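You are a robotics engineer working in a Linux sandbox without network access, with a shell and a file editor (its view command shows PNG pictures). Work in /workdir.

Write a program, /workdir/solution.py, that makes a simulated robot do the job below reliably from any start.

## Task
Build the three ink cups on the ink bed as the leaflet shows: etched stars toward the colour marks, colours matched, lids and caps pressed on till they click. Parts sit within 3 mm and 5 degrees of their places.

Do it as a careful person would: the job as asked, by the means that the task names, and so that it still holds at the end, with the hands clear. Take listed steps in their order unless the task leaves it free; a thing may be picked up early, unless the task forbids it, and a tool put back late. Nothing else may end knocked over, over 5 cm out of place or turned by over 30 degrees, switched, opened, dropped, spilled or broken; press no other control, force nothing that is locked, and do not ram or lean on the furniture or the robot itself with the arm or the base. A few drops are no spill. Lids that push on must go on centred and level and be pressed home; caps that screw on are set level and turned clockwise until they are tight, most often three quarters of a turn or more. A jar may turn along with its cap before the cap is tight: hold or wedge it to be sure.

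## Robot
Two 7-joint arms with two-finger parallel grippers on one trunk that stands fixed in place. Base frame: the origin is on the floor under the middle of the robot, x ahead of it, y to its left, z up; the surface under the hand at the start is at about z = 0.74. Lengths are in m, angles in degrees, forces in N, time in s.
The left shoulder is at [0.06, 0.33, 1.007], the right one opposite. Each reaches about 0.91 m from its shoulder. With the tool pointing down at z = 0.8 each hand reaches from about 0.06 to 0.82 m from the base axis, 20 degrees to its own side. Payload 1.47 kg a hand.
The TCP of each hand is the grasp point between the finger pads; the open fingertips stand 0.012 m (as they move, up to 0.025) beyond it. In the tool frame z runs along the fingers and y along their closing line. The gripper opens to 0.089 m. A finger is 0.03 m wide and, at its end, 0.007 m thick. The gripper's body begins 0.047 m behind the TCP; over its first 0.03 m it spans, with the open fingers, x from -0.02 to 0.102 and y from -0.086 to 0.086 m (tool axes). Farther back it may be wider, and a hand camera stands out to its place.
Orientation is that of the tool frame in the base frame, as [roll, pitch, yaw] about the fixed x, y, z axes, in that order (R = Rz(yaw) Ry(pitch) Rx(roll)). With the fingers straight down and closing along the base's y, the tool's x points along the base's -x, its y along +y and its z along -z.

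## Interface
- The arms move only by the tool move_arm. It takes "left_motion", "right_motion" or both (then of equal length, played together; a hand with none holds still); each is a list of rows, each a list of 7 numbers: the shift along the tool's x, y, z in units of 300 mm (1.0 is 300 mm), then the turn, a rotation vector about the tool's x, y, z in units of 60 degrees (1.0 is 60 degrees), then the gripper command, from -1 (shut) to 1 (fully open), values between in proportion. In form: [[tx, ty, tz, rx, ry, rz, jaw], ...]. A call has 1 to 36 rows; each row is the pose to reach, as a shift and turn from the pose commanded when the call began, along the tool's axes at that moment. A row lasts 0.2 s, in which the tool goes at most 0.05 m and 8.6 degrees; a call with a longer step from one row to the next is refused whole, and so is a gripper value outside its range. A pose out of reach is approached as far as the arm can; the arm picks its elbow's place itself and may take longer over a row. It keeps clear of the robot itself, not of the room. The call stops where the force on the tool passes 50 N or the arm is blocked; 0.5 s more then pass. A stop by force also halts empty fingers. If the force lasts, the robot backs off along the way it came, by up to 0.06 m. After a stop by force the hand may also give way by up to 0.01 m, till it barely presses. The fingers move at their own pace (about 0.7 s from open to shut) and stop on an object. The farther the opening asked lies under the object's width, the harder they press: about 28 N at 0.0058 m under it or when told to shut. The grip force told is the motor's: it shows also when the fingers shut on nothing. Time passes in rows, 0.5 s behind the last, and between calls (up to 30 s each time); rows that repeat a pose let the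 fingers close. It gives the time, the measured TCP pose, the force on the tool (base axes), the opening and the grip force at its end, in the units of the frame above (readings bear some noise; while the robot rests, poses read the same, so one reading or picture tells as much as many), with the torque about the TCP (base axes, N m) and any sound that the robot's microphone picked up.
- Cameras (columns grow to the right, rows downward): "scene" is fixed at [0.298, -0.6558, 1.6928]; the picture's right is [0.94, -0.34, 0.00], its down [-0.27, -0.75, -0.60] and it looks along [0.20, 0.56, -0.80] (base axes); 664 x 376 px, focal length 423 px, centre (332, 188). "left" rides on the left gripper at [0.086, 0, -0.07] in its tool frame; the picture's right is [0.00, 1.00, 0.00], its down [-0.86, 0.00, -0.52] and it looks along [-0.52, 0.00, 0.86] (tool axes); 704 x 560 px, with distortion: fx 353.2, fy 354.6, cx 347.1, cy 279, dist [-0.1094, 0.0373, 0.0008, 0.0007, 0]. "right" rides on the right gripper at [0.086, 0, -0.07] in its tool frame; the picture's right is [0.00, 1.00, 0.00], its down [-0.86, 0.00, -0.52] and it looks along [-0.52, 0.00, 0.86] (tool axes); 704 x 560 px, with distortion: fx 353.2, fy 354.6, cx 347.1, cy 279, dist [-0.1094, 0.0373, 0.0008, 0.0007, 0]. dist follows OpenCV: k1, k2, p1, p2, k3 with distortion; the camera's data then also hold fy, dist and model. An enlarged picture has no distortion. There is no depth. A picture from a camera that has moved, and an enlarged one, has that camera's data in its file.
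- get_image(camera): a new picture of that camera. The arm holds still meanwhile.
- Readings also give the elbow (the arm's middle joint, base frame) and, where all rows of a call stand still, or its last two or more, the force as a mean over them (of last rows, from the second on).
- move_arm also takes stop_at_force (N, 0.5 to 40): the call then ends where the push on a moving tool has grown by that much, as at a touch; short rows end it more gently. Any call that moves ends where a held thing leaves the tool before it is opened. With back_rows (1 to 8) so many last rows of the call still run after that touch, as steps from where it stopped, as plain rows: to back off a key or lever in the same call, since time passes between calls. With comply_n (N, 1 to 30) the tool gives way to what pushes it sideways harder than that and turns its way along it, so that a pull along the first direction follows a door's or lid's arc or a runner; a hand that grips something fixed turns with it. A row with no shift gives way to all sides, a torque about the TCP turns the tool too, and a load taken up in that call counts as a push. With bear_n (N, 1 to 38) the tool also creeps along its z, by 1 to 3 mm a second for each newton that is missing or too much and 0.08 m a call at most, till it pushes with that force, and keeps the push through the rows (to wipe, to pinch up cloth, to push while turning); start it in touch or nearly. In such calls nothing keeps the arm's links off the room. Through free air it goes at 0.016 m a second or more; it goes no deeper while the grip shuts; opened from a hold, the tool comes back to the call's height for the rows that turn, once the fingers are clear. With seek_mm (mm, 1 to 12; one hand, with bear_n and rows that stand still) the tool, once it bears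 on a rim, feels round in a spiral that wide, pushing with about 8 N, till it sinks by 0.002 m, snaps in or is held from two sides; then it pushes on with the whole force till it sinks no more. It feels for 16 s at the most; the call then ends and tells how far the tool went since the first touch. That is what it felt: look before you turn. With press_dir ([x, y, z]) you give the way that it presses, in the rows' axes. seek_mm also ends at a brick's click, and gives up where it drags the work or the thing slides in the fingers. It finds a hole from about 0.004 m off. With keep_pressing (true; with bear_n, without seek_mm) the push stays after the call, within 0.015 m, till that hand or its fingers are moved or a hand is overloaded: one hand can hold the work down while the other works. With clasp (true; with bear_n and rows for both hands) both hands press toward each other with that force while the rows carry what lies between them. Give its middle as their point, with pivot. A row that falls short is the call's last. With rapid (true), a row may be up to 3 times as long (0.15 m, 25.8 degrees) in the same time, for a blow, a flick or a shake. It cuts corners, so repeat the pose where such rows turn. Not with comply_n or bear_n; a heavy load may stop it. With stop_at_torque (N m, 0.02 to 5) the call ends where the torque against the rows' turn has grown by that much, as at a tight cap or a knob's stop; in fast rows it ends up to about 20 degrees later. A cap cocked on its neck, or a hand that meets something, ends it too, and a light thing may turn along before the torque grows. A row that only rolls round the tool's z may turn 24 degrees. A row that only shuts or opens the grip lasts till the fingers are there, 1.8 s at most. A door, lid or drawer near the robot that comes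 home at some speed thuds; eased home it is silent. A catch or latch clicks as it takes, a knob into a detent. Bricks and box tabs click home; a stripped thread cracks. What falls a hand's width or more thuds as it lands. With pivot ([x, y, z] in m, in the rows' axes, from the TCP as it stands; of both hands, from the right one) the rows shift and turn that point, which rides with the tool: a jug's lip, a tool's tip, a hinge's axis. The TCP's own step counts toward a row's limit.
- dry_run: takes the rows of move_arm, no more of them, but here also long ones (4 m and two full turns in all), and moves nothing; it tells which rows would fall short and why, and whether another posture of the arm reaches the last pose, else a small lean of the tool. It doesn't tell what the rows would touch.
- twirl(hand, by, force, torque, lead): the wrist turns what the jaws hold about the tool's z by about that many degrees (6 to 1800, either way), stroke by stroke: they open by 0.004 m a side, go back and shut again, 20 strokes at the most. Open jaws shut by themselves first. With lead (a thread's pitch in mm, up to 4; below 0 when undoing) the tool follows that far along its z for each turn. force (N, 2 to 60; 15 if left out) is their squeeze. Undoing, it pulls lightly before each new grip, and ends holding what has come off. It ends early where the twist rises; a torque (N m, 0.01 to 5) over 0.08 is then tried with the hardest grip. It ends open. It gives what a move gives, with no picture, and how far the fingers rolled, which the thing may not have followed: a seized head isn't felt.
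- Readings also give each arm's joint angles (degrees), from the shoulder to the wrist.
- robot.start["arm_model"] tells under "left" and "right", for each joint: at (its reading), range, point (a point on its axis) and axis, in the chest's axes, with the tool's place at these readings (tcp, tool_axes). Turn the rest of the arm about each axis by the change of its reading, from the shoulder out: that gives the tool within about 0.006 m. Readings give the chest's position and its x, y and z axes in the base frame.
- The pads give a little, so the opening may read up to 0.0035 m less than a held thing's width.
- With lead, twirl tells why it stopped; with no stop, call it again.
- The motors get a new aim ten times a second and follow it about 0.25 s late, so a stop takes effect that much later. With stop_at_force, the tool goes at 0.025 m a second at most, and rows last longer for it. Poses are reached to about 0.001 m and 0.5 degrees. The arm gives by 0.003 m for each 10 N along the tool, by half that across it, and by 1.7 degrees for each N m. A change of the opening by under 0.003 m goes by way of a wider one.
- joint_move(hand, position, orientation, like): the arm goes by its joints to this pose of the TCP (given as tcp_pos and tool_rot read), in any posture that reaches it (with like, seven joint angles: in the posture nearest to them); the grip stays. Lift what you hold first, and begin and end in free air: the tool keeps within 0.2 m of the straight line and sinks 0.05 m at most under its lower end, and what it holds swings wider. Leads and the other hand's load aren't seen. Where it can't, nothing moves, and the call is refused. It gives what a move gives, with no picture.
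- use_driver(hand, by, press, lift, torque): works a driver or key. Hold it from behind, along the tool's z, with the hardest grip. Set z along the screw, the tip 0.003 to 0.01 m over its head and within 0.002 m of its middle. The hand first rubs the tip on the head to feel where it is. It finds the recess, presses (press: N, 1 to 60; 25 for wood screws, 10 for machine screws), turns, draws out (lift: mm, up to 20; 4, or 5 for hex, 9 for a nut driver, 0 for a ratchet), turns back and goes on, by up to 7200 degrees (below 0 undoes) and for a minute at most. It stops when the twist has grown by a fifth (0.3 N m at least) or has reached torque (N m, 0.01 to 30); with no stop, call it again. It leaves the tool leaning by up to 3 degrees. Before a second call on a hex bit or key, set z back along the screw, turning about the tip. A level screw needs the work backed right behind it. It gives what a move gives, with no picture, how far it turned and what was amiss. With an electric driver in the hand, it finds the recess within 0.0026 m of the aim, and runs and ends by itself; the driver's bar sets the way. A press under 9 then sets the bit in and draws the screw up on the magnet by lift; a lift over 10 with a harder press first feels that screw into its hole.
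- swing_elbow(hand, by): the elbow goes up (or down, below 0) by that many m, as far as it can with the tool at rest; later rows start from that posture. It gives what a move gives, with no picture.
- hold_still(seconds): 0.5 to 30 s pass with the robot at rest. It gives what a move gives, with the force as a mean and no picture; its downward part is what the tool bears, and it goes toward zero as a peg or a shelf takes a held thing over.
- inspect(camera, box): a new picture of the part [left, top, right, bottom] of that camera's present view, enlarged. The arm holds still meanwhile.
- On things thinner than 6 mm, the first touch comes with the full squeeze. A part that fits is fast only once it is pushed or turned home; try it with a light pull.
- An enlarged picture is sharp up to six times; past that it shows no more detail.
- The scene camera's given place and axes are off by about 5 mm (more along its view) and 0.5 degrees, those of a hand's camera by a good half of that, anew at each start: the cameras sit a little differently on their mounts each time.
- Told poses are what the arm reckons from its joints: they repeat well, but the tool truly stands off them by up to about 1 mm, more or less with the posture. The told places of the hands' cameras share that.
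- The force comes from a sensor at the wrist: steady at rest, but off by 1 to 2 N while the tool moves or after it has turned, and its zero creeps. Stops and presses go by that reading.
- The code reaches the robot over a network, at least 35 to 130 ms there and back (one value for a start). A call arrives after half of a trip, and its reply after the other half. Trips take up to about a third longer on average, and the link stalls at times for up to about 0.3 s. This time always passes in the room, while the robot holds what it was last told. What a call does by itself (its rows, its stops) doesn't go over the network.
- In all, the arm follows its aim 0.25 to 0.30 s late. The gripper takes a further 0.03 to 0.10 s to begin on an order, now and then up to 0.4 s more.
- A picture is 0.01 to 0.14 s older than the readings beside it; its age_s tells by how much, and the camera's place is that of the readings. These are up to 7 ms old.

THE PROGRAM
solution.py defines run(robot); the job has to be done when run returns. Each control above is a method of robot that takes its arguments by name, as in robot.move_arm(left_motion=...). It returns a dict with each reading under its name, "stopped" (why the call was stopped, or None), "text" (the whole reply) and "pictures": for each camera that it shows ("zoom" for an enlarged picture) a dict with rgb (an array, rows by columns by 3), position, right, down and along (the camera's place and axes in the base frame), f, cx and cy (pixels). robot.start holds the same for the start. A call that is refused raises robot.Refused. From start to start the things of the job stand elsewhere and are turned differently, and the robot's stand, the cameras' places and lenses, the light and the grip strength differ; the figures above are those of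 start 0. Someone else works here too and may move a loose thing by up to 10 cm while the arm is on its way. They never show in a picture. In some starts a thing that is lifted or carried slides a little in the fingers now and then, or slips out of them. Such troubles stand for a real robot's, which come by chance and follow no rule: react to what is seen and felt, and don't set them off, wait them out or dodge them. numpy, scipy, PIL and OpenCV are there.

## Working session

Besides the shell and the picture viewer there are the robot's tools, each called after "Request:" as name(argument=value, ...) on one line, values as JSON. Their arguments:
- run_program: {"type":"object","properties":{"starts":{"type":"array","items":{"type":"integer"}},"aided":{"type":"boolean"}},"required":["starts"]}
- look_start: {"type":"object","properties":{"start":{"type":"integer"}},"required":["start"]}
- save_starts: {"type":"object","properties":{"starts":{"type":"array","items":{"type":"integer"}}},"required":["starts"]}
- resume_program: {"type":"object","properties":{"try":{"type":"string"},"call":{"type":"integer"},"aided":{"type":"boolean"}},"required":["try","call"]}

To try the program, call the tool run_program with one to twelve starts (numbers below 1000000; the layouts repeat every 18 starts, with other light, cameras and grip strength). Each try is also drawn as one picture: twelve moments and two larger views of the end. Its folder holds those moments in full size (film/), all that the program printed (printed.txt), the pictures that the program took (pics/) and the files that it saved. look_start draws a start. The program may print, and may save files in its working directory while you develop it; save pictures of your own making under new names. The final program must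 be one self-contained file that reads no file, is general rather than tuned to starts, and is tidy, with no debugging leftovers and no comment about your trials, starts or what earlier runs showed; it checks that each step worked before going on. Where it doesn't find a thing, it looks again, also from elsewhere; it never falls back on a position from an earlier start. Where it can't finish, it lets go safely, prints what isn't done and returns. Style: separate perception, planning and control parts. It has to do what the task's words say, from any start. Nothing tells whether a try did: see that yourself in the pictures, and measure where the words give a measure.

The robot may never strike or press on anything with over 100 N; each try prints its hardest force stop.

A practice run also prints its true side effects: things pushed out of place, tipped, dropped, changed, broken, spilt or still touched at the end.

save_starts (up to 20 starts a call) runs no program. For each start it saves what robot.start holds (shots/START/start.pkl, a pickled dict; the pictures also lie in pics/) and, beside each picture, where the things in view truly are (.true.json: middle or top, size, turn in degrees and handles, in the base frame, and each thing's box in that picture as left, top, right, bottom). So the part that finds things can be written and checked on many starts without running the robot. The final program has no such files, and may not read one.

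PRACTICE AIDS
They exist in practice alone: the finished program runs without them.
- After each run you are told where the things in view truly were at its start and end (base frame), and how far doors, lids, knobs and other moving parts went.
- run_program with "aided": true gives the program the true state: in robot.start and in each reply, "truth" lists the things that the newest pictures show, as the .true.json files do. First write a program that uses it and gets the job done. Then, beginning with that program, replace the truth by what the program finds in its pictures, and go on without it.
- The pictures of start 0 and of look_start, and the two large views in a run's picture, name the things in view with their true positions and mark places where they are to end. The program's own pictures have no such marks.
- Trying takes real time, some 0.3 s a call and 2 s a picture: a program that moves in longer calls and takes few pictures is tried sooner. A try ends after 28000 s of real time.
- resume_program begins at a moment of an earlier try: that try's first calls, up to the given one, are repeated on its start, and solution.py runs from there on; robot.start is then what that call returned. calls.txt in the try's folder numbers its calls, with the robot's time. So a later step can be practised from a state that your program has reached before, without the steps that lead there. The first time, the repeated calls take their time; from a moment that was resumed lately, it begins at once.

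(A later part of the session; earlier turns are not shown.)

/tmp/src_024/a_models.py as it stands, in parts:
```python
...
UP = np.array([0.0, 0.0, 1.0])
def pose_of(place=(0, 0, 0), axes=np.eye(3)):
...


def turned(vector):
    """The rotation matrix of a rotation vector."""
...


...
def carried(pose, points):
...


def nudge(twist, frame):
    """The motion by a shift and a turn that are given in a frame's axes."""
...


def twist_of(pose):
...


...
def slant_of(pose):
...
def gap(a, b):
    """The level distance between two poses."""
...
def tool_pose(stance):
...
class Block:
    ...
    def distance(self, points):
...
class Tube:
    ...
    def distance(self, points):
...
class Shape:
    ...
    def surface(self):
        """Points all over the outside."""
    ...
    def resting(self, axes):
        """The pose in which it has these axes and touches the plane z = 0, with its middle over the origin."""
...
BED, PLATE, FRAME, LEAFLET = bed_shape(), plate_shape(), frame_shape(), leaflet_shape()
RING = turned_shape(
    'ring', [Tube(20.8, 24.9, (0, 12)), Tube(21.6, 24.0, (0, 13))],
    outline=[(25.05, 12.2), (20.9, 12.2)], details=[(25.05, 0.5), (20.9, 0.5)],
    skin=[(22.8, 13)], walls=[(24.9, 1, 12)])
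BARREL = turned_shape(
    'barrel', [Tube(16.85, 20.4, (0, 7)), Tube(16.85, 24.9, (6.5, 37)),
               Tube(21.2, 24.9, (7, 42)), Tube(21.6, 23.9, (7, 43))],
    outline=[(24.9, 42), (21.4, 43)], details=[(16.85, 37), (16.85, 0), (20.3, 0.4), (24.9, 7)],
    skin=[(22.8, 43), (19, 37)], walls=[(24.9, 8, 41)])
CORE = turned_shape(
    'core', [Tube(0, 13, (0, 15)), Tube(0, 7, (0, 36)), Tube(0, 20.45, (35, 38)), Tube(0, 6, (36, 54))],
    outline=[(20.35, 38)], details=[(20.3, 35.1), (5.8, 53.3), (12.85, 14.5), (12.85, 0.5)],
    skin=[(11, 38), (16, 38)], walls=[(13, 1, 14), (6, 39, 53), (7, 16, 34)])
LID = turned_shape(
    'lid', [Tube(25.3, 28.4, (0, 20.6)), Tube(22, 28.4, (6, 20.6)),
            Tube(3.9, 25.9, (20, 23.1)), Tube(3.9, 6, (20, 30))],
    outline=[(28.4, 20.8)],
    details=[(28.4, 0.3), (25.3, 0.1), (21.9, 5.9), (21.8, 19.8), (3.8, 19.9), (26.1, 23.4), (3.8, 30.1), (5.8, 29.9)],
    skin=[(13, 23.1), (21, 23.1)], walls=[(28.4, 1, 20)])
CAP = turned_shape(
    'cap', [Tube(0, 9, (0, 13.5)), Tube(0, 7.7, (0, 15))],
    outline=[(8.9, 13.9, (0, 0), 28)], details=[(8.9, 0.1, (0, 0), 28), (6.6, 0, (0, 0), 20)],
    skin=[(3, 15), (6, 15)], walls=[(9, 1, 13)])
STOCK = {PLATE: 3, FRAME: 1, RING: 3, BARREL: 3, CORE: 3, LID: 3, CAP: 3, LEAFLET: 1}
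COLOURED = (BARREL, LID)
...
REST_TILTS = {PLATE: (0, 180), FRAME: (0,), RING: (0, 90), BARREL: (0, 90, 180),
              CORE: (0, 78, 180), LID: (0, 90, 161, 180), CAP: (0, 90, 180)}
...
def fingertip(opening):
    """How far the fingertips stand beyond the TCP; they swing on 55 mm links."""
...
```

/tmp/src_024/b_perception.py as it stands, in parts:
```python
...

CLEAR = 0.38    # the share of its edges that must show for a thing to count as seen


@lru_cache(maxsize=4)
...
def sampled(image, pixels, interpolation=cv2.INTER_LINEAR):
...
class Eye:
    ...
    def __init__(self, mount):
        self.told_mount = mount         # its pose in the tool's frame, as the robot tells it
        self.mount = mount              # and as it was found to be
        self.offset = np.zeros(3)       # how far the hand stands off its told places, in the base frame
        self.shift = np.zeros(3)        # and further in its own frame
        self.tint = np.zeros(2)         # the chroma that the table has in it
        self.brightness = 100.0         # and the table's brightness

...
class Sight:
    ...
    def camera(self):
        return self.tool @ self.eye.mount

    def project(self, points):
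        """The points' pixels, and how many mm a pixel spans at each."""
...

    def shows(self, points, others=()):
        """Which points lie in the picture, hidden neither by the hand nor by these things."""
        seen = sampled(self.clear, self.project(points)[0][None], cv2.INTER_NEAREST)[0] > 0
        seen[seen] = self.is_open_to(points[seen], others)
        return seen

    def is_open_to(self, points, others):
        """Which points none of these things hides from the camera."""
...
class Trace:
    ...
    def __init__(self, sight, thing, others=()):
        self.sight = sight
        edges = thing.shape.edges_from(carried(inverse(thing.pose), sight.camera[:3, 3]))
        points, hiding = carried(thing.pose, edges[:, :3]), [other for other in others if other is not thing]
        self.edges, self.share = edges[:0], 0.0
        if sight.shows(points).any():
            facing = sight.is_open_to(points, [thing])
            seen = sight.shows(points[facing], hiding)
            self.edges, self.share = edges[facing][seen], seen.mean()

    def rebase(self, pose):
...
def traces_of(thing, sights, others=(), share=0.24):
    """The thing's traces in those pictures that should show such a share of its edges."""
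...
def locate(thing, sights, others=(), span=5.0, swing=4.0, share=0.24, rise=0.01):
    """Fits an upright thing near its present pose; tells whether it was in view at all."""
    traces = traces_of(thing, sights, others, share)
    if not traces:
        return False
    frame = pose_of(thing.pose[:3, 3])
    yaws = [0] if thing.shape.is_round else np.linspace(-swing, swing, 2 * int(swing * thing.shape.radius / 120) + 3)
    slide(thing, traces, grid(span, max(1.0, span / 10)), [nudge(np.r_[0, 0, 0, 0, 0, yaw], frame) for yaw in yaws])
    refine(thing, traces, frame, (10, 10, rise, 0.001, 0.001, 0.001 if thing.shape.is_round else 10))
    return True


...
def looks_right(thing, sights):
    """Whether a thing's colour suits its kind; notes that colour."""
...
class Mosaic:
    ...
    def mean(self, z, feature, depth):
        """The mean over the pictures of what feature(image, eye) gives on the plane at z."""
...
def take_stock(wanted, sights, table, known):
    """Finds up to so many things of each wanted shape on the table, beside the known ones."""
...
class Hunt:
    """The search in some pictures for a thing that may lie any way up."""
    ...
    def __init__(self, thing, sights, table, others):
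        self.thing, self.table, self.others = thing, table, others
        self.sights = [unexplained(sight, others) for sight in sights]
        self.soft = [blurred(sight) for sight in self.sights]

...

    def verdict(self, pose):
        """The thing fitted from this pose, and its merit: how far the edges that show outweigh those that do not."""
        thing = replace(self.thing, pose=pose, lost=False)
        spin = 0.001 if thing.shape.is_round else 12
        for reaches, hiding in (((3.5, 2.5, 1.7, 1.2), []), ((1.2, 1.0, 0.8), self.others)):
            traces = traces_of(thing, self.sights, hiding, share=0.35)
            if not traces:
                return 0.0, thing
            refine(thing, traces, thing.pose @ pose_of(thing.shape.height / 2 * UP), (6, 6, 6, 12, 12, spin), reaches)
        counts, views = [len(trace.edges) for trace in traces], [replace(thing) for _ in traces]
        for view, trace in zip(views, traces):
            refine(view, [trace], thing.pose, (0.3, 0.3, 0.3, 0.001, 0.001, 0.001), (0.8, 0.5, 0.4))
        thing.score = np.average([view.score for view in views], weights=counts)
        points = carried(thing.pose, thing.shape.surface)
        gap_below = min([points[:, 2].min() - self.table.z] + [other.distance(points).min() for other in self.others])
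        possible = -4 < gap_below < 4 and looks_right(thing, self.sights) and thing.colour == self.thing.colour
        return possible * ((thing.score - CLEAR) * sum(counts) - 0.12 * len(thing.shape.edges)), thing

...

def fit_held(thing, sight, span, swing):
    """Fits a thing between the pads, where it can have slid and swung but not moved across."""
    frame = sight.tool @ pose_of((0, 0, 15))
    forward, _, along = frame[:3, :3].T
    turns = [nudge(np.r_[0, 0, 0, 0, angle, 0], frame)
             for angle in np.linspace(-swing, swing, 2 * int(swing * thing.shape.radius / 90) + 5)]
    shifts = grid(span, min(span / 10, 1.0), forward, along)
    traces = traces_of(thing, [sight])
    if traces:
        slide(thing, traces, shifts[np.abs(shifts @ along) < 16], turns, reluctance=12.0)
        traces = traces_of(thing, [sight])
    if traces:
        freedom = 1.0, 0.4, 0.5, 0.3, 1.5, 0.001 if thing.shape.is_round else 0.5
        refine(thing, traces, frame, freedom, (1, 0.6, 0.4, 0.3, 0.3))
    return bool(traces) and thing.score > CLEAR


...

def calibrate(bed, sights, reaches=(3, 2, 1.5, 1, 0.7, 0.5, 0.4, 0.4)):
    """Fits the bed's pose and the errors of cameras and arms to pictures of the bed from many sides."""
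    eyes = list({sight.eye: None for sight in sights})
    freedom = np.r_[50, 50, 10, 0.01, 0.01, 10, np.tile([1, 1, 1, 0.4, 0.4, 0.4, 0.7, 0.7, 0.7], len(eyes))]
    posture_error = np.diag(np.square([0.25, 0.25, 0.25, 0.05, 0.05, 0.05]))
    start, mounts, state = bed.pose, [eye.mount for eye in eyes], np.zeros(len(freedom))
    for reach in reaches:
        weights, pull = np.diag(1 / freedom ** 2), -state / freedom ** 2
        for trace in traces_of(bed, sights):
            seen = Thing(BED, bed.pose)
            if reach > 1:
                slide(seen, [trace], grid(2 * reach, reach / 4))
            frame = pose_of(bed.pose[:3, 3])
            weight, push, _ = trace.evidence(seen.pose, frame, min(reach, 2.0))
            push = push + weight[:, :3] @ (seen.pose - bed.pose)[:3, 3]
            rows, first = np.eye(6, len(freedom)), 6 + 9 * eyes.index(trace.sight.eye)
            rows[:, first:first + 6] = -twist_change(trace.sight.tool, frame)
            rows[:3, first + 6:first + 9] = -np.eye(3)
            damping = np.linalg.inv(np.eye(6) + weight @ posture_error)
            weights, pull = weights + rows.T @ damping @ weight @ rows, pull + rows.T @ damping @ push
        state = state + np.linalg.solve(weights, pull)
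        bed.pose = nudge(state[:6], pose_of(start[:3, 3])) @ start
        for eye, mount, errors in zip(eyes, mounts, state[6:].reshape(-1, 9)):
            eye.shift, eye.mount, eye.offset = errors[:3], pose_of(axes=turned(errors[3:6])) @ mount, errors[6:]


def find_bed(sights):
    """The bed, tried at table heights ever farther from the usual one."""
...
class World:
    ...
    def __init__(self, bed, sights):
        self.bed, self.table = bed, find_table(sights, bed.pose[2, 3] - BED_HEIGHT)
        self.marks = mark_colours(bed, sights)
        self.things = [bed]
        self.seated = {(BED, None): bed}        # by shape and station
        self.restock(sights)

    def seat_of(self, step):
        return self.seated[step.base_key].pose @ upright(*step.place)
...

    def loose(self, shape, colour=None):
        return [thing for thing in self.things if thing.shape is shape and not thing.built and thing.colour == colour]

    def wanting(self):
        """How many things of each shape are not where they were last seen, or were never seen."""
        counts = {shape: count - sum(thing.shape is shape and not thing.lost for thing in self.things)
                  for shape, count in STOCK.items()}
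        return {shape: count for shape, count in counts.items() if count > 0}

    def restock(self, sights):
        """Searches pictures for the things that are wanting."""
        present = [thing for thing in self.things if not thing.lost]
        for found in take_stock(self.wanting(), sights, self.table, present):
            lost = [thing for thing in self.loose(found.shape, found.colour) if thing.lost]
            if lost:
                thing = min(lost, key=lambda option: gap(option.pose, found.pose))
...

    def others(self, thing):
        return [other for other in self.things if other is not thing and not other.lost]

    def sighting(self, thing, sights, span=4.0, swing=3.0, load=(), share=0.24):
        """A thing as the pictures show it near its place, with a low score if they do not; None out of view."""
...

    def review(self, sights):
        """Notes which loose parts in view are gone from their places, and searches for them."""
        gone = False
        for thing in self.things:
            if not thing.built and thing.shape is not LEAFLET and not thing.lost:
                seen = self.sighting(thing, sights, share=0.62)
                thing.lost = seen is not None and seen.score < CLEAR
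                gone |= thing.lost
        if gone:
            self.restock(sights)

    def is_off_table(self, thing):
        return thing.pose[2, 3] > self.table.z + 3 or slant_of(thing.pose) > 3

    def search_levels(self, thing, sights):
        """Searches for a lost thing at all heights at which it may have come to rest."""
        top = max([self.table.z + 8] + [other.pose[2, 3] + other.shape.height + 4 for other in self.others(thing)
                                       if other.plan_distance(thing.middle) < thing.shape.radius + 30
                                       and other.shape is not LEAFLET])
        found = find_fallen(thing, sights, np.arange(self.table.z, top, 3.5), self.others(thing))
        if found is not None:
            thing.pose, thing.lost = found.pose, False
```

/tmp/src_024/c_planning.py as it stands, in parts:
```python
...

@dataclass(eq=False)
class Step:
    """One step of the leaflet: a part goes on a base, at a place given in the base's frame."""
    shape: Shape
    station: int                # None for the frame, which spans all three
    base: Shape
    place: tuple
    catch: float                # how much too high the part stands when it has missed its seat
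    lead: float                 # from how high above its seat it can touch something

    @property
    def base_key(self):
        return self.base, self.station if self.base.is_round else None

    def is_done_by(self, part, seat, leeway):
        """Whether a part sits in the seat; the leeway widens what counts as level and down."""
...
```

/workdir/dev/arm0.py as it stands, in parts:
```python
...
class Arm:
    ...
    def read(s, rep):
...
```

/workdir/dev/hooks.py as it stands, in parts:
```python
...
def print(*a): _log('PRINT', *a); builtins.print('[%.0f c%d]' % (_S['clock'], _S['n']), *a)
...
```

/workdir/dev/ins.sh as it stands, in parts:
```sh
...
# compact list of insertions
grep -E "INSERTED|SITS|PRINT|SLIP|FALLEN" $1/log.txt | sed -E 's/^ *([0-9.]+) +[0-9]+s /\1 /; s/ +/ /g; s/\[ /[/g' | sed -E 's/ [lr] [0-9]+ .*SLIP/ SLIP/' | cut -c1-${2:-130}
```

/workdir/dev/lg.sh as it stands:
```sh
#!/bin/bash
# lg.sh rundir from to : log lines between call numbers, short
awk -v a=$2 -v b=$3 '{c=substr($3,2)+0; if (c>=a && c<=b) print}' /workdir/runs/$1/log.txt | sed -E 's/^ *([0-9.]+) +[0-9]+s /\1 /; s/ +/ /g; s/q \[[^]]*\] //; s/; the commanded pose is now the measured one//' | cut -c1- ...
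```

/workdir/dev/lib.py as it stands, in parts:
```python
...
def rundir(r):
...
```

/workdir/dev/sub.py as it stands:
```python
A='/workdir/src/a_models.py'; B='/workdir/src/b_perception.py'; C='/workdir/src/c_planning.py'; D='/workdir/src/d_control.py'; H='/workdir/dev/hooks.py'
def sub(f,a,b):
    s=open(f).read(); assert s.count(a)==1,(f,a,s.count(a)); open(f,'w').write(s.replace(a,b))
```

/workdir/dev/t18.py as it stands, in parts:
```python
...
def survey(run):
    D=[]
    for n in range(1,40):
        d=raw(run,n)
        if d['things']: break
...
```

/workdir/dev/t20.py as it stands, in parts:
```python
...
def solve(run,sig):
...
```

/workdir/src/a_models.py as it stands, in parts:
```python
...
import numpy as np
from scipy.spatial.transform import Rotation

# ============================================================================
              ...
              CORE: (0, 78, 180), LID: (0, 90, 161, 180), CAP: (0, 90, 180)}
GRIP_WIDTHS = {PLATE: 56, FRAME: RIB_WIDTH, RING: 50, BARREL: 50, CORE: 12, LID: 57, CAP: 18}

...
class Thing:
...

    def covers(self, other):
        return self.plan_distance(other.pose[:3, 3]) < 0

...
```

```bash
cd /workdir/dev; cat > /tmp/ed1.py <<'EOF'
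from sub import *
# ---- models
sub(A,"from scipy.spatial.transform import Rotation\n","from scipy.spatial import ConvexHull\nfrom scipy.spatial.transform import Rotation\n")
sub(A,"""GRIP_WIDTHS = {""","""STEADY_TILTS = {PLATE: 60, FRAME: 0, RING: 35, BARREL: 18, CORE: 12, LID: 32, CAP: 24}  # it falls back on its foot
GRIP_WIDTHS = {""")
sub(A,"""    def covers(self, other):
""","""    def at_rest(self, z):
        \"\"\"The pose that it takes when it is let go on a level surface.\"\"\"
        slant, axis = slant_of(self.pose), np.cross(UP, self.pose[:3, 2])
        tilt = min(REST_TILTS[self.shape], key=lambda option: abs(option - slant))
        axes = turned((tilt - slant) * axis / (np.linalg.norm(axis) + 1e-12)) @ self.pose[:3, :3]
        return pose_of((*self.middle[:2], z)) @ self.shape.resting(axes)

    def covers(self, other):
""")
# ---- perception
sub(B,'''CLEAR = 0.38    # the share of its edges that must show for a thing to count as seen
''','''CLEAR = 0.38    # the share of its edges that must show for a thing to count as seen
SURE = 0.55     # and for a search to end
''')
sub(B,'''    def shows(self, points, others=()):
        """Which points lie in the picture, hidden neither by the hand nor by these things."""
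        seen = sampled(self.clear, self.project(points)[0][None], cv2.INTER_NEAREST)[0] > 0
        seen[seen] = self.is_open_to(points[seen], others)
        return seen
''','''    def shows(self, points):
        """Which points lie in the picture and are not hidden by the hand."""
        return sampled(self.clear, self.project(points)[0][None], cv2.INTER_NEAREST)[0] > 0
''')
sub(B,'''        self.edges, self.share = edges[:0], 0.0
        if sight.shows(points).any():
            facing = sight.is_open_to(points, [thing])
            seen = sight.shows(points[facing], hiding)
            self.edges, self.share = edges[facing][seen], seen.mean()
''','''        seen, self.share = sight.shows(points), 0.0
        if seen.any():
            facing = sight.is_open_to(points, [thing])
            seen &= facing
            seen[seen] = sight.is_open_to(points[seen], hiding)
            self.share = seen.sum() / max(facing.sum(), 1)
        self.edges = edges[seen]
''')
sub(B,'''    """Fits an upright thing near its present pose; tells whether it was in view at all."""''','''    """Fits a thing's place and yaw near its present pose; tells whether it was in view at all."""''')
sub(B,'''    frame = pose_of(thing.pose[:3, 3])
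    yaws = [0] if thing.shape.is_round else np.linspace(-swing, swing, 2 * int(swing * thing.shape.radius / 120) + 3)
''','''    frame, shows_yaw = pose_of(thing.middle), not thing.shape.is_round or 20 < slant_of(thing.pose) < 160
    yaws = np.linspace(-swing, swing, 2 * int(swing * thing.shape.radius / 120) + 3) if shows_yaw else [0]
''')
sub(B,"0.001, 0.001, 0.001 if thing.shape.is_round else 10))\n    return True","0.001, 0.001, 10 if shows_yaw else 0.001))\n    return True")
sub(B,'''        self.thing, self.table, self.others = thing, table, others
        self.sights = [unexplained''','''        self.thing, self.table, self.others, self.whole_sights = thing, table, others, sights
        self.sights = [unexplained''')
sub(B,'''    def verdict(self, pose):''','''    def verdict(self, pose, sights):''')
sub(B,"traces = traces_of(thing, self.sights, hiding, share=0.35)","traces = traces_of(thing, sights, hiding, share=0.35)")
s=open(B).read()
a=s.index("        points = carried(thing.pose, thing.shape.surface)\n        gap_below"); b=s.index("def fit_held")
s=s[:a]+'''        return self.is_possible(thing) * ((thing.score - CLEAR) * sum(counts) - 0.12 * len(thing.shape.edges)), thing

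    def is_possible(self, thing):
        """Whether it has the right colour, rests on something and is none of the known things."""
        points = carried(thing.pose, thing.shape.surface)
        below = min([points[:, 2].min() - self.table.z] + [other.distance(points).min() for other in self.others])
        known = any(other.shape is thing.shape and np.linalg.norm(other.middle - thing.middle) < 8
                    for other in self.others)
        return -4 < below < 4 and not known and looks_right(thing, self.sights) and thing.colour == self.thing.colour

    def verdicts(self, places, askew):
        """Those on the best leads near the places, and on the best of these when turned over."""
        leads = sorted((lead for place in places for lead in self.leads(place, askew)), key=lambda lead: -lead[0])
        tried = []
        for _, pose in leads:
            if len(tried) < 30 and sum(gap(pose, other) < self.thing.shape.radius + 10 for other in tried) < 8:
                tried.append(pose)
        verdicts = [self.verdict(pose, self.sights) for pose in tried]
        for (_, thing), axis in product(sorted(verdicts, key=lambda verdict: -verdict[0])[:3], np.eye(3)):
            middle = thing.pose @ pose_of(thing.shape.height / 2 * UP)
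            verdicts.append(self.verdict(nudge(np.r_[0, 0, 0, 180 * axis], middle) @ thing.pose, self.sights))
        return verdicts

    def best(self, places):
        """The thing as it lies where it is thought to be or near one of the places, or None."""
        verdicts = [self.verdict(self.thing.pose, self.whole_sights)]
        for askew in (False, True):
            verdicts += self.verdicts(places, askew)
            merit, thing = max(verdicts, key=lambda verdict: verdict[0])
            if merit > 0 and thing.score > SURE:
                break
        return thing if merit > 0 else None


'''+s[b:]
a=s.index("    def restock(self, sights):"); b=s.index("    def others(self, thing):")
s=s[:a]+'''    def restock(self, sights):
        """Searches pictures for upright things that were never seen."""
        self.things += take_stock(self.wanting(), sights, self.table, self.things)

'''+s[b:]
a=s.index("    def review(self, sights):")
s=s[:a]+'''    def review(self, sights):
        """Notes which loose parts in view are gone from their places."""
        for thing in self.loose():
            if not thing.lost and thing not in self.stayed:
                seen = self.sighting(thing, sights, share=0.62)
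                thing.lost = seen is not None and seen.score < CLEAR

    def find(self, thing, sights, places):
        """Searches pictures for a lost part near some places; it may lie any way up, and on other things."""
        found = Hunt(thing, sights, self.table, self.others(thing)).best(places)
        if found is None:
            return
        if found.shape is RING and slant_of(found.pose) > 90:       # it is the same either way up
            found.pose = found.pose @ pose_of(RING.height * UP, turned((180, 0, 0)))
        rest = replace(found, pose=found.at_rest(self.table.z))
        found = rest if np.linalg.norm(rest.corners - found.corners, axis=1).max() < 3.5 else found
        if np.linalg.norm(found.middle - thing.middle) < 3:
            self.stayed.add(thing)
        thing.pose, thing.lost = found.pose, False

    def is_astray(self, thing):
        """Whether a loose part does not stand upright on the table."""
        return thing.pose[2, 3] > self.table.z + 3 or slant_of(thing.pose) > 3
'''
open(B,'w').write(s)
sub(B,'''        self.restock(sights)

    def seat_of''','''        self.stayed = set()                     # things that seemed to be gone and were not
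        self.restock(sights)

    def seat_of''')
sub(B,'''    def loose(self, shape, colour=None):
        return [thing for thing in self.things if thing.shape is shape and not thing.built and thing.colour == colour]
''','''    def loose(self):
        return [thing for thing in self.things if not thing.built and thing.shape is not LEAFLET]

    def lost(self):
        return [thing for thing in self.things if thing.lost]

    def parts_for(self, step):
        colour = self.marks[step.station] if step.shape in COLOURED else None
        return [part for part in self.loose() if part.shape is step.shape and part.colour == colour]
''')
sub(B,'''        """How many things of each shape are not where they were last seen, or were never seen."""
        counts = {shape: count - sum(thing.shape is shape and not thing.lost for thing in self.things)
                  for shape, count in STOCK.items()}
''','''        """How many things of each shape were never seen."""
        counts = {shape: count - sum(thing.shape is shape for thing in self.things) for shape, count in STOCK.items()}
''')
sub(B,'''def calibrate(bed, sights, reaches=(3, 2, 1.5, 1, 0.7, 0.5, 0.4, 0.4)):
    """Fits the bed's pose and the errors of cameras and arms to pictures of the bed from many sides."""
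''','''@dataclass
class Touch:
    """A point of a hand, in the tool's frame, that touched the top of the bed at a told pose."""
    eye: Eye
    told_tool: np.ndarray
    point: np.ndarray

    @property
    def height(self):
        return self.eye.offset[2] + carried(self.told_tool, self.point + self.eye.shift)[2]


def calibrate(bed, sights, touches=(), reaches=(3, 2, 1.5, 1, 0.7, 0.5, 0.4, 0.4)):
    """Fits the bed's pose and the errors of cameras and arms to pictures of the bed from many sides, and to touches."""
''')
sub(B,'''    start, mounts, state = bed.pose, [eye.mount for eye in eyes], np.zeros(len(freedom))
''','''    touch_weight = 1 / 0.25 ** 2
    start, mounts, state = bed.pose, [eye.mount for eye in eyes], np.zeros(len(freedom))
''')
sub(B,'''        state = state + np.linalg.solve(weights, pull)
        bed.pose''','''        for touch in touches:
            row, first = -np.eye(len(freedom))[2], 6 + 9 * eyes.index(touch.eye)
            row[first:first + 3], row[first + 8] = touch.told_tool[2, :3], 1
            weights = weights + touch_weight * np.outer(row, row)
            pull = pull + touch_weight * row * (bed.pose[2, 3] - touch.height)
        state = state + np.linalg.solve(weights, pull)
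        bed.pose''')
EOF
python3 /tmp/ed1.py && echo ok
```

```text
Traceback (most recent call last):
  File "/tmp/ed1.py", line 1, in <module>
    from sub import *
ModuleNotFoundError: No module named 'sub'
```

```bash
cd /workdir/dev; PYTHONPATH=. python3 /tmp/ed1.py && echo ok; sed -n '/^def calibrate/,/^def find_bed/p' ../src/b_perception.py
```

```text
ok
def calibrate(bed, sights, touches=(), reaches=(3, 2, 1.5, 1, 0.7, 0.5, 0.4, 0.4)):
    """Fits the bed's pose and the errors of cameras and arms to pictures of the bed from many sides, and to touches."""
    eyes = list({sight.eye: None for sight in sights})
    freedom = np.r_[50, 50, 10, 0.01, 0.01, 10, np.tile([1, 1, 1, 0.4, 0.4, 0.4, 0.7, 0.7, 0.7], len(eyes))]
    posture_error = np.diag(np.square([0.25, 0.25, 0.25, 0.05, 0.05, 0.05]))
    touch_weight = 1 / 0.25 ** 2
    start, mounts, state = bed.pose, [eye.mount for eye in eyes], np.zeros(len(freedom))
    for reach in reaches:
        weights, pull = np.diag(1 / freedom ** 2), -state / freedom ** 2
        for trace in traces_of(bed, sights):
            seen = Thing(BED, bed.pose)
            if reach > 1:
                slide(seen, [trace], grid(2 * reach, reach / 4))
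            frame = pose_of(bed.pose[:3, 3])
            weight, push, _ = trace.evidence(seen.pose, frame, min(reach, 2.0))
            push = push + weight[:, :3] @ (seen.pose - bed.pose)[:3, 3]
            rows, first = np.eye(6, len(freedom)), 6 + 9 * eyes.index(trace.sight.eye)
            rows[:, first:first + 6] = -twist_change(trace.sight.tool, frame)
            rows[:3, first + 6:first + 9] = -np.eye(3)
            damping = np.linalg.inv(np.eye(6) + weight @ posture_error)
            weights, pull = weights + rows.T @ damping @ weight @ rows, pull + rows.T @ damping @ push
        for touch in touches:
            row, first = -np.eye(len(freedom))[2], 6 + 9 * eyes.index(touch.eye)
            row[first:first + 3], row[first + 8] = touch.told_tool[2, :3], 1
            weights = weights + touch_weight * np.outer(row, row)
            pull = pull + touch_weight * row * (bed.pose[2, 3] - touch.height)
        state = state + np.linalg.solve(weights, pull)
        bed.pose = nudge(state[:6], pose_of(start[:3, 3])) @ start
        for eye, mount, errors in zip(eyes, mounts, state[6:].reshape(-1, 9)):
            eye.shift, eye.mount, eye.offset = errors[:3], pose_of(axes=turned(errors[3:6])) @ mount, errors[6:]


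def find_bed(sights):
```

```bash
cd /workdir/dev; cat > /tmp/ed2.py <<'EOF'
from sub import *
sub(B,'''        self.shift = np.zeros(3)        # and further in its own frame
''','''        self.shift = np.zeros(3)        # and further in its own frame
        self.swivel = np.zeros(3)       # how far it is turned against them
''')
sub(B,"        return self.tool @ self.eye.mount\n","        return self.tool @ pose_of(axes=turned(self.eye.swivel)) @ self.eye.mount\n")
sub(B,'''    start, mounts, state = bed.pose, [eye.mount for eye in eyes], np.zeros(len(freedom))
''','''    start, state = bed.pose, np.hstack([np.zeros(6)] + [np.r_[eye.shift, eye.swivel, eye.offset] for eye in eyes])
''')
sub(B,'''        for eye, mount, errors in zip(eyes, mounts, state[6:].reshape(-1, 9)):
            eye.shift, eye.mount, eye.offset = errors[:3], pose_of(axes=turned(errors[3:6])) @ mount, errors[6:]
''','''        for eye, errors in zip(eyes, state[6:].reshape(-1, 3, 3)):
            eye.shift, eye.swivel, eye.offset = errors
''')
sub(B,'''    @property
    def camera(self):
        return self.tool @ pose_of(axes=turned(self.eye.swivel)) @ self.eye.mount
''','''    @property
    def camera(self):
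        return self.tool @ self.eye.swivel @ self.eye.mount
''')
sub(B,'''        self.swivel = np.zeros(3)       # how far it is turned against them
''','''        self.swivel = np.eye(4)         # how it is turned against them
''')
sub(B,'''    start, state = bed.pose, np.hstack([np.zeros(6)] + [np.r_[eye.shift, eye.swivel, eye.offset] for eye in eyes])
''','''    start = bed.pose
    state = np.hstack([np.zeros(6)] + [np.r_[eye.shift, twist_of(eye.swivel)[3:], eye.offset] for eye in eyes])
''')
sub(B,'''        for eye, errors in zip(eyes, state[6:].reshape(-1, 3, 3)):
            eye.shift, eye.swivel, eye.offset = errors
''','''        for eye, (shift, turn, offset) in zip(eyes, state[6:].reshape(-1, 3, 3)):
            eye.shift, eye.swivel, eye.offset = shift, pose_of(axes=turned(turn)), offset
''')
EOF
PYTHONPATH=. python3 /tmp/ed2.py && cat > t27.py <<'EOF'
from t18 import *
import re
from multiprocessing import Pool
def one(run):
    D,S,eyes=survey(run); bed=find_bed(S[:12]); calibrate(bed,S)
    T=[eval(l.split('TOUCH',1)[1]) for l in open(rundir(run)+'/log.txt') if 'TOUCH' in l]
    to=[Touch(eyes[t['hand']],tool_pose(np.array(t['told'])),np.array([-15.*(t['told'][4]>5),0,fingertip(0)])) for t in T]
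    def st(): return 'bed z %.2f '%bed.pose[2,3]+' '.join('%s sh %s of %s'%(h[0],e.shift,e.offset) for h,e in eyes.items())+'\n    touches '+str(np.array([t.height-bed.pose[2,3] for t in to]))
    out=run+' '+st()
    calibrate(bed,S,[next(t for t in to if t.eye is e) for e in eyes.values() if any(t.eye is e for t in to)],reaches=(1,0.7,0.5,0.4,0.4))
    return out+'\n  with touch '+st()
if __name__=='__main__':
    for s in Pool(2).imap(one,['024_start%d'%k for k in (9,12,14,27,40)]): print(s)
EOF
OMP_NUM_THREADS=1 python3 t27.py
```

```text
multiprocessing.pool.RemoteTraceback: 
"""
Traceback (most recent call last):
  File "/workdir/dev/t27.py", line 5, in one
    D,S,eyes=survey(run); bed=find_bed(S[:12]); calibrate(bed,S)
             ~~~~~~^^^^^
  File "/workdir/dev/t18.py", line 8, in survey
    d=raw(run,n)
  File "/workdir/dev/t18.py", line 4, in raw
    d=pickle.load(open('%s/p%03d.pkl'%(rundir(run),n),'rb')); d['rgb']=cv2.imdecode(d['rgb'],1); return d
                  ~~~~^^^^^^^^^^^^^^^^^^^^^^^^^^^^^^^^^^^^^
FileNotFoundError: [Errno 2] No such file or directory: '/workdir/runs/024_start9/p021.pkl'
"""

The above exception was the direct cause of the following exception:

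Traceback (most recent call last):
  File "/workdir/dev/t27.py", line 13, in <module>
    for s in Pool(2).imap(one,['024_start%d'%k for k in (9,12,14,27,40)]): print(s)
             ~~~~~~~~~~~~^^^^^^^^^^^^^^^^^^^^^^^^^^^^^^^^^^^^^^^^^^^^^^^^
FileNotFoundError: [Errno 2] No such file or directory: '/workdir/runs/024_start9/p021.pkl'
```

```bash
cd /workdir/dev; python3 - <<'EOF'
from sub import *
sub('t18.py',"    for n in range(1,40):\n","    for n in range(1,len(glob.glob(rundir(run)+'/p*.pkl'))+1):\n")
EOF
OMP_NUM_THREADS=1 python3 t27.py 2>&1 | tail -30
```

```text
024_start9 bed z 753.63 l sh [-0.55  0.03  1.87] of [-0.91 -0.22 -0.17] r sh [-0.12  0.15  0.58] of [0.91 0.22 0.19]
    touches [0.47 0.37 0.47 0.6  0.82 0.62 0.52 0.19]
  with touch bed z 753.74 l sh [-0.48 -0.03  1.97] of [-0.88 -0.22 -0.15] r sh [0.01 0.2  0.68] of [0.88 0.22 0.15]
    touches [0.28 0.19 0.29 0.46 0.57 0.37 0.27 0.02]
024_start12 bed z 754.47 l sh [-0.53  0.22  1.22] of [ 0.22 -0.09 -0.08] r sh [-1.23  1.06  1.03] of [-0.22  0.09  0.09]
    touches [0.38 0.38 0.18 0.02 0.83 0.63 1.03 0.22]
  with touch bed z 754.55 l sh [-0.5   0.16  1.32] of [ 0.24 -0.08 -0.05] r sh [-1.06  1.15  1.21] of [-0.24  0.08  0.05]
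    touches [ 0.22  0.22  0.02 -0.1   0.52  0.32  0.72  0.01]
024_start14 bed z 754.17 l sh [-0.84  0.14  1.63] of [ 0.4  -0.69  0.08] r sh [-1.51  0.9   1.15] of [-0.4   0.69 -0.07]
    touches [ 0.22  0.02  0.32 -0.03  0.16  0.25  0.06 -0.3 ]
  with touch bed z 754.20 l sh [-0.81  0.12  1.67] of [ 0.4  -0.69  0.07] r sh [-1.47  0.91  1.17] of [-0.4   0.69 -0.07]
    touches [ 0.14 -0.06  0.24 -0.09  0.1   0.2   0.   -0.34]
024_start27 bed z 754.85 l sh [-0.24 -0.55  0.77] of [-0.04 -0.24  0.06] r sh [-0.41 -1.24  0.91] of [ 0.04  0.24 -0.05]
    touches [0.57 0.57 0.48 0.6  0.42 0.53 0.32 0.69]
  with touch bed z 754.92 l sh [-0.2  -0.62  0.94] of [-0.04 -0.25  0.05] r sh [-0.34 -1.21  0.99] of [ 0.04  0.25 -0.05]
    touches [0.34 0.33 0.24 0.41 0.29 0.39 0.19 0.6 ]
024_start40 bed z 755.65 l sh [-0.71 -0.68  0.17] of [ 0.46 -0.06  0.36] r sh [-1.31 -0.95  0.77] of [-0.46  0.06 -0.36]
    touches []
  with touch bed z 755.64 l sh [-0.72 -0.68  0.19] of [ 0.46 -0.06  0.36] r sh [-1.31 -0.95  0.77] of [-0.46  0.06 -0.36]
    touches []
```

```bash
cd /workdir; for r in runs/022_start9 runs/024_start9 runs/011_start9; do grep -E "mount|bed \[" $r/log.txt | cut -c1-150; done; echo; for r in runs/022_* runs/021_*; do grep -E "mount" $r/log.txt | cut -c18-130; done
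```

```text
  79.3  110s c46 bed [648.  -99.7 753.8  -0.    0.    0. ] ['red', 'blue', 'yellow'] [('bed', [648.0, -100.0], 0.57), ('ring', [510.0, -39.0], 0.82), 
  79.3  110s c46 left mount [ 2.3 -2.2 -6.9 -0.   0.2 -0.1] shift [-0.6  0.1  1.7] offset [-0.9 -0.1 -0.2]
  79.3  110s c46 right mount [-1.1 -0.6 -0.4 -0.2  0.1  0.1] shift [0.  0.3 0.4] offset [0.9 0.1 0.2]
  77.2  119s c46 bed [648.2 -99.7 753.6   0.    0.    0. ] ['red', 'blue', 'yellow'] [('bed', [648.0, -100.0], 0.61), ('ring', [510.0, -39.0], 0.81), 
  77.2  119s c46 left mount [ 2.3 -2.2 -6.9 -0.   0.2 -0.1] shift [-0.5  0.   1.9] offset [-0.9 -0.2 -0.2]
  77.2  119s c46 right mount [-1.1 -0.6 -0.4 -0.2  0.2  0.1] shift [-0.1  0.1  0.6] offset [0.9 0.2 0.2]

left mount [-2.7 -0.8  0.6  0.4 -0.2 -0. ] shift [-0.6  0.1  0.6] offset [-0.   0.   0.3]
right mount [-0.7  2.5 -2.2 -0.  -0.3 -0.3] shift [-0.  -1.3  0.6] offset [ 0.  -0.  -0.3]
left mount [ 4.3 -0.7 -6.2  0.2 -0.2  0.2] shift [-0.3  0.3  0.8] offset [ 0.1 -0.   0.2]
right mount [ 1.9  0.2 -1.9  0.1 -0.1 -0.1] shift [-1.2  1.   0.6] offset [-0.1  0.  -0.2]
left mount [-0.7 -0.  -3.5 -0.1 -0.1  0. ] shift [-0.2 -0.1  1. ] offset [-0.  -0.4  0.1]
right mount [ 2.2  1.7 -2.1 -0.1 -0.1  0. ] shift [ 0.  -0.6  1. ] offset [ 0.   0.4 -0.1]
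left mount [-0.8  1.   1.4 -0.4  0.3  0.1] shift [-0.9  0.1  1.5] offset [ 0.4 -0.7  0.1]
right mount [ 3.1 -0.4 -4.7 -0.2 -0.1 -0.2] shift [-1.5  0.9  0.9] offset [-0.4  0.7 -0.1]
left mount [ 3.  -0.3 -3.1  0.2  0.  -0.3] shift [-0.5 -0.4  1.1] offset [ 0.2 -0.2  0.2]
right mount [ 2.5  2.1  2.5  0.1 -0.2 -0.1] shift [-0.8 -0.8  0.3] offset [-0.2  0.2 -0.2]
left mount [ 1.6 -2.7 -2.7  0.2 -0.  -0.3] shift [-0.1  0.4  0.7] offset [-0.6  0.2 -0.1]
right mount [ 2.3 -1.1 -8.8  0.2 -0.   0.1] shift [0.3 0.7 0.9] offset [ 0.6 -0.2  0.1]
left mount [ 5.   1.  -4.8  0.1 -0.2  0.2] shift [-0.1  0.   0.9] offset [-0.2 -0.2  0. ]
right mount [-0.  -0.4 -4.6 -0.2 -0.1  0. ] shift [ 0.3 -0.1  0.6] offset [ 0.2  0.2 -0. ]
left mount [ 2.3 -2.2 -6.9 -0.   0.2 -0.1] shift [-0.6  0.1  1.7] offset [-0.9 -0.1 -0.2]
right mount [-1.1 -0.6 -0.4 -0.2  0.1  0.1] shift [0.  0.3 0.4] offset [0.9 0.1 0.2]
left mount [-0.6  1.4 -3.8 -0.  -0.2 -0.2] shift [-0.7  0.5  1. ] offset [0.  0.5 0.1]
right mount [ 0.   1.8  0.9 -0.1 -0.4 -0.3] shift [-1.   0.6  0.5] offset [-0.  -0.5 -0.1]
left mount [ 2.8  2.9 -3.7 -0.   0.2  0. ] shift [-0.9 -0.4  0.2] offset [0.6 0.  0.3]
right mount [ 1.   3.7  3.5  0.  -0.2 -0.2] shift [-0.9 -1.  -0.3] offset [-0.6 -0.  -0.3]
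left mount [-2.  -1.8 -0.2 -0.2  0.2 -0.3] shift [-1.4  0.3  0.4] offset [0.4 0.2 0.4]
right mount [ 0.9 -4.4  1.2 -0.1 -0.4  0.3] shift [-1.6  0.7 -0.2] offset [-0.4 -0.2 -0.4]
left mount [ 4.3 -0.7 -6.2  0.2 -0.2  0.3] shift [-0.6  0.4  0.9] offset [ 0.1 -0.1  0.4]
right mount [ 1.9  0.2 -1.9  0.1 -0.2 -0.2] shift [-0.9  1.   0.3] offset [-0.1  0.1 -0.3]
left mount [ 5.6 -0.9 -8.4  0.   0.3  0.2] shift [-0.3  0.1  0. ] offset [-0.1 -0.3  0.1]
right mount [-1.3 -2.5  3.3  0.2 -0.1  0.2] shift [-0.6 -0.7  0.2] offset [ 0.1  0.3 -0.1]
left mount [ 3.  -0.3 -3.   0.2  0.  -0.3] shift [-0.6 -0.3  1.2] offset [ 0.2 -0.2  0.1]
right mount [ 2.5  2.2  2.5  0.1 -0.2 -0.1] shift [-0.9 -0.8  0.4] offset [-0.2  0.2 -0.1]
left mount [ 1.6 -2.7 -2.7  0.2 -0.  -0.2] shift [-0.1  0.3  0.8] offset [-0.5  0.2 -0. ]
right mount [ 2.3 -1.1 -8.8  0.2  0.   0.2] shift [0.2 0.6 0.9] offset [ 0.5 -0.2  0. ]
left mount [ 5.   1.  -4.7  0.1 -0.1  0.2] shift [-0.1  0.1  0.8] offset [-0.3  0.   0.1]
right mount [-0.  -0.4 -4.6 -0.2 -0.1 -0. ] shift [ 0.3 -0.4  0.4] offset [ 0.3 -0.  -0.1]grep: runs/011_start9/log.txt: No such file or directory
```

```bash
cd /workdir; grep -E "PRINT|INSERTED|SITS" runs/022_start9/log.txt | sed -E 's/^ *([0-9.]+) +[0-9]+s /\1 /; s/ +/ /g' | cut -c1-150 | head -50
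```

```text
98.4 c50 PRINT the plate of the right cup: the fingers met something over the plate
164.7 c75 INSERTED plate False off [10.7 3. 5.9 1. 0.2 0.1] lean 0 (6.5, 6.0) dt 29.1
206.9 c83 INSERTED plate False off [ 1.5 -0.5 2.7 0.1 1.5 -0.3] lean 0 (6.4, 2.7) dt 40.6
249.2 c91 INSERTED plate False off [ 1.4 -1.1 4.7 -2.1 -0.8 0.4] lean 4 (6.6, 4.7) dt 40.6
286.9 c100 INSERTED plate False off [ 1.5 -0.7 4.2 -0.3 4. 2.4] lean -1 (6.0, 4.6) dt 35.0
286.9 c100 PRINT the plate of the right cup: the plate did not go home
350.8 c122 INSERTED plate False off [ 1.1 -1.1 2.1 0.9 3.2 0.1] lean 0 (7.2, 2.1) dt 29.3
385.3 c130 INSERTED plate False off [-2.3 -0.3 3.2 -1.9 -0.6 0.7] lean 4 (6.6, 3.2) dt 32.8
392.7 c136 INSERTED plate False off [ 0.9 0.2 7.9 0.2 -0.4 -0.1] lean 9 dt 4.6
428.6 c144 INSERTED plate False off [ 0.2 -0.5 4. 2.6 0.3 -0.1] lean 10 (4.2, 4.0) dt 34.0
428.6 c144 PRINT the plate of the right cup: the plate did not go home
499.2 c165 INSERTED plate False off [ 1.8 -0.4 3.3 -1.7 3.3 -0.3] lean -0 (7.0, 3.4) dt 38.1
541.7 c173 INSERTED plate False off [-3.1 -3.6 4.7 5.1 -1.3 -1.1] lean 1 (6.7, 4.6) dt 40.8
584.2 c181 INSERTED plate False off [-0.8 0.6 3.5 -4.3 -3.7 -2.2] lean 8 (7.1, 3.2) dt 40.8
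590.9 c186 INSERTED plate False off [ 0.6 0.6 8. -0. 0. -0.1] lean 12 dt 3.7
590.9 c186 PRINT the plate of the right cup: the plate did not go home
590.9 c186 PRINT Stopped: there is no room to set the plate down.
595.8 c187 PRINT Not done: the plate of the left cup, the plate of the middle cup, the plate of the right cup, the frame, the ring of the left cup, th
```

```bash
cd /workdir; dev/lg.sh 022_start9 47 84 250 | grep -v picture | sed -E 's/dev \[[^]]*\] //; s/e[0-9]{4} //' | cut -c1-215
```

```text
94.2 c47 l 16 [579. 217. 846.3 -11. 0.1 0.3] w67.8 F [-0.7 -0.6 -0.4] dt14.9 
94.2 c48 seen plate [579.4 216.5 737.8] 0.89 0.0 [-0. 0.4]
96.3 c49 l 6 [579.3 217.8 780.9 -11. 0. -0.2] w67.8 F [ 0.1 -0.4 -0.1] dt2.1 
98.4 c50 l 7 {'stop_at_force': 4.0} [579.9 215.9 767.4 -11. -0. 0. ] w67.8 F [-0.3 -0.6 1.6] dt2.1 STOP 
98.4 c50 PRINT the plate of the right cup: the fingers met something over the plate
98.4 c50 take plate [476.8 330. 737.8] left cost 5.6 pick [476.8 330. 761.9 -23.4 -0. 0. ] put [520. 100.3 761.9 30. -0. 0. ] REST
100.5 c51 l 4 [580.3 216.2 852.3 -11. 0.1 -0.2] w67.8 F [-0.2 0.4 -0.6] dt2.1 
102.6 c52 l 7 [476.2 329.1 846.7 -23.3 -0.2 0.2] w67.8 F [-0.5 0.8 -0.1] dt2.1 
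102.6 c53 seen plate [476.8 330. 737.8] 0.89 0.1 [0.1 0.4]
104.7 c54 l 6 [476.9 330.2 782.2 -23.2 -0. 0.2] w67.8 F [-0.3 0.2 -0.1] dt2.1 
106.8 c55 l 7 {'stop_at_force': 4.0} [477. 330.1 762.2 -23.2 -0. 0.2] w67.8 F [ 0.2 -0.3 0.1] dt2.1 
108.4 c56 l 1 [477.1 330.1 762.3 -23.2 -0. 0.2] w56.0 F [-1.9 -0.7 3.3] dt1.6 
111.3 c57 l 11 [520.5 100.4 846.3 30. 0.2 0. ] w56.0 F [ 0.5 -0.7 -4.5] dt2.9 err [-1.8 0.2 -2. ] tilt 0
111.3 c58 held plate True 0.88 [ 1.2 -0. 0. -0. 0.3 0. ]
113.4 c59 l 6 [519.3 100.5 775.5 30. -0.5 0. ] w56.0 F [ 0.2 -0.2 -4.2] dt2.1 err [-0.9 0.4 -1.8] tilt 1
115.5 c60 l 6 {'stop_at_force': 4.0} [520.1 99.3 762.7 30. -0.2 0. ] w56.0 F [ 0.5 -0.3 -2.7] dt2.1 STOP err [-1.1 0.4 -1.6] tilt 0
116.5 c61 l 1 [519.3 99.6 762.7 30. -0.2 0. ] w67.5 F [-0.2 -0.4 -0.1] dt1.0 
116.5 c61 take plate [520.9 99.8 737.8] right cost 1.0 pick [520.9 99.8 761.9 30. -0. 0. ] put [ 648.1 -187.7 777.9 0. -0. -0. ] 
121.2 c62 l 19 [348.6 428.3 999.5 0.1 9.9 0. ] w67.5 F [-0.2 -0.6 -0.4] dt4.7 
126.4 c63 r 22 [519.4 99.2 845.1 30. -0.1 -0.1] w67.8 F [-0.1 0.3 -0.1] dt5.2 
126.4 c64 seen plate [520.9 99.8 737.8] 0.90 0.1 [-0.4 0.4]
128.4 c65 r 6 [519.7 100.3 782.2 30. -0.1 -0.1] w67.8 F [-0.2 0.5 0. ] dt2.0 
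130.5 c66 r 7 {'stop_at_force': 4.0} [520.5 100.5 764.1 30. -0.1 -0.1] w67.8 F [-0.1 -0.1 -0.1] dt2.1 
132.2 c67 r 1 [520.8 100.1 764. 29.9 -0.1 -0.1] w56.0 F [-1.6 -0.2 2.8] dt1.7 
135.6 c68 r 13 [ 648.5 -188. 863. -0. 0.1 -0.3] w56.0 F [-0.2 -0.1 -4.4] dt3.4 err [-1.7 -0.1 0. ] tilt 0
135.6 c69 held plate True 0.90 [ 2.6 -0. -0.6 0. -0.1 -0. ]
135.6 c69 seat [ 0.6 1.6 0. -0. -0. -0. ]
135.6 c69 insert [ 646.3 -186.1 777.2 0. 0.1 -0. ]
137.7 c70 r 6 [ 646.8 -185.6 792.3 0.1 0.1 -0.3] w56.0 F [ 0.1 -0.2 -4.4] dt2.1 err [ 1.2 0.3 -0.1] tilt 0
139.0 c71 r 3 {'stop_at_force': 4.0} [ 646.4 -185.3 784.1 0.1 0.2 0.2] w56.0 F [-0.1 0. -4.1] dt1.3 err [0.8 0.8 0.7] tilt 0
140.2 c72 r 4 {'stop_at_force': 4.0} [ 646.3 -186.1 783.7 0.1 0.1 0. ] w56.0 F [-0.2 -0.2 -2.6] dt1.2 STOP err [ 1.7 -0.1 0.3] tilt 0
142.5 c73 r 8 {'bear_n': 5} [ 646.3 -185.8 783.7 0. 0.2 0.2] w56.0 F [-0.3 -0.4 0. ] dt2.3 err [0.7 0.3 0.3] tilt 0
147.8 c74 r 3 {'bear_n': 7, 'seek_mm': 3} [ 656. -181.5 783.7 0.9 0.3 0.1] w56.0 F [1.7 0.1 1.9] dt5.3 ['the right tool went since the first touch: [0.0092, 0.0043, -0.0001]'] err [1.5 0.6 0.3] tilt 0
164.7 c75 r 3 {'bear_n': 7, 'seek_mm': 4} [ 657. -183. 783.1 1. 0.3 0.1] w56.0 F [-1.8 1.8 4.1] dt16.9 ['the right tool went since the first touch: [0.0012, -0.0012, -0.0004]'] err [ 1.5 0.1 -0.3] tilt 0
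164.7 c75 INSERTED plate False off [10.7 3. 5.9 1. 0.2 0.1] lean 0 (6.5, 6.0) dt 29.1
166.3 c76 r 5 [ 646. -187.5 859.8 -0.1 -0.1 0. ] w56.0 F [ 0.1 0.1 -4.2] dt1.6 err [ 1.3 0.5 -0.6] tilt 0
166.3 c77 held plate True 0.92 [ 0. 0. -0.6 0. -0.3 -0.1]
166.3 c77 seat [ 0.6 1.3 0. -0. -0. -0.1]
166.3 c77 insert [ 646.2 -186.3 776.6 -0.2 0.3 -0.1]
168.4 c78 r 6 [ 646.8 -186. 790.2 -0.2 0.2 -0.2] w56.0 F [ 0.1 0.1 -4.1] dt2.1 err [ 1.3 -0.1 0.4] tilt 0
169.7 c79 r 3 {'stop_at_force': 4.0} [ 646.8 -187. 783.3 -0.2 0.2 -0.3] w56.0 F [ 0. -0.2 -4.3] dt1.3 err [ 1.3 -0.1 0.5] tilt 0
170.8 c80 r 4 {'stop_at_force': 4.0} [ 646.7 -187. 783. -0.2 0. -0.1] w56.0 F [ 0.2 0. -1.9] dt1.1 STOP err [ 1.1 -0. 0.2] tilt 0
173.1 c81 r 8 {'bear_n': 5} [ 646.7 -187. 782.8 -0.2 -0.1 0. ] w56.0 F [0.9 0.2 0.4] dt2.3 err [ 1.1 -0. -0. ] tilt 0
190.0 c82 r 3 {'bear_n': 7, 'seek_mm': 3} [ 644.9 -186.9 780.4 0.3 2. -0.4] w56.0 F [ 2.4 -0.9 2.3] dt16.9 ['the right tool went since the first touch: [-0.0018, 0.0, -0.0025]'] err [ 1.9 -0. -0.3] tilt 2
206.9 c83 r 3 {'bear_n': 7, 'seek_mm': 4} [ 647.7 -186.8 779.2 -0.1 1.8 -0.4] w56.0 F [-3.9 -1.4 3.5] dt16.9 ['the right tool went since the first touch: [0.0036, 0.0001, -0.0011]'] err [ 0.7 0.1 -1.5] tilt 2
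206.9 c83 INSERTED plate False off [ 1.5 -0.5 2.7 0.1 1.5 -0.3] lean 0 (6.4, 2.7) dt 40.6
208.6 c84 r 5 [ 647.4 -186.2 859.4 -0.8 0.4 -0.6] w56.0 F [-0.3 0.2 -4.6] dt1.7 err [ 0.9 -0.4 -1.4] tilt 4
```

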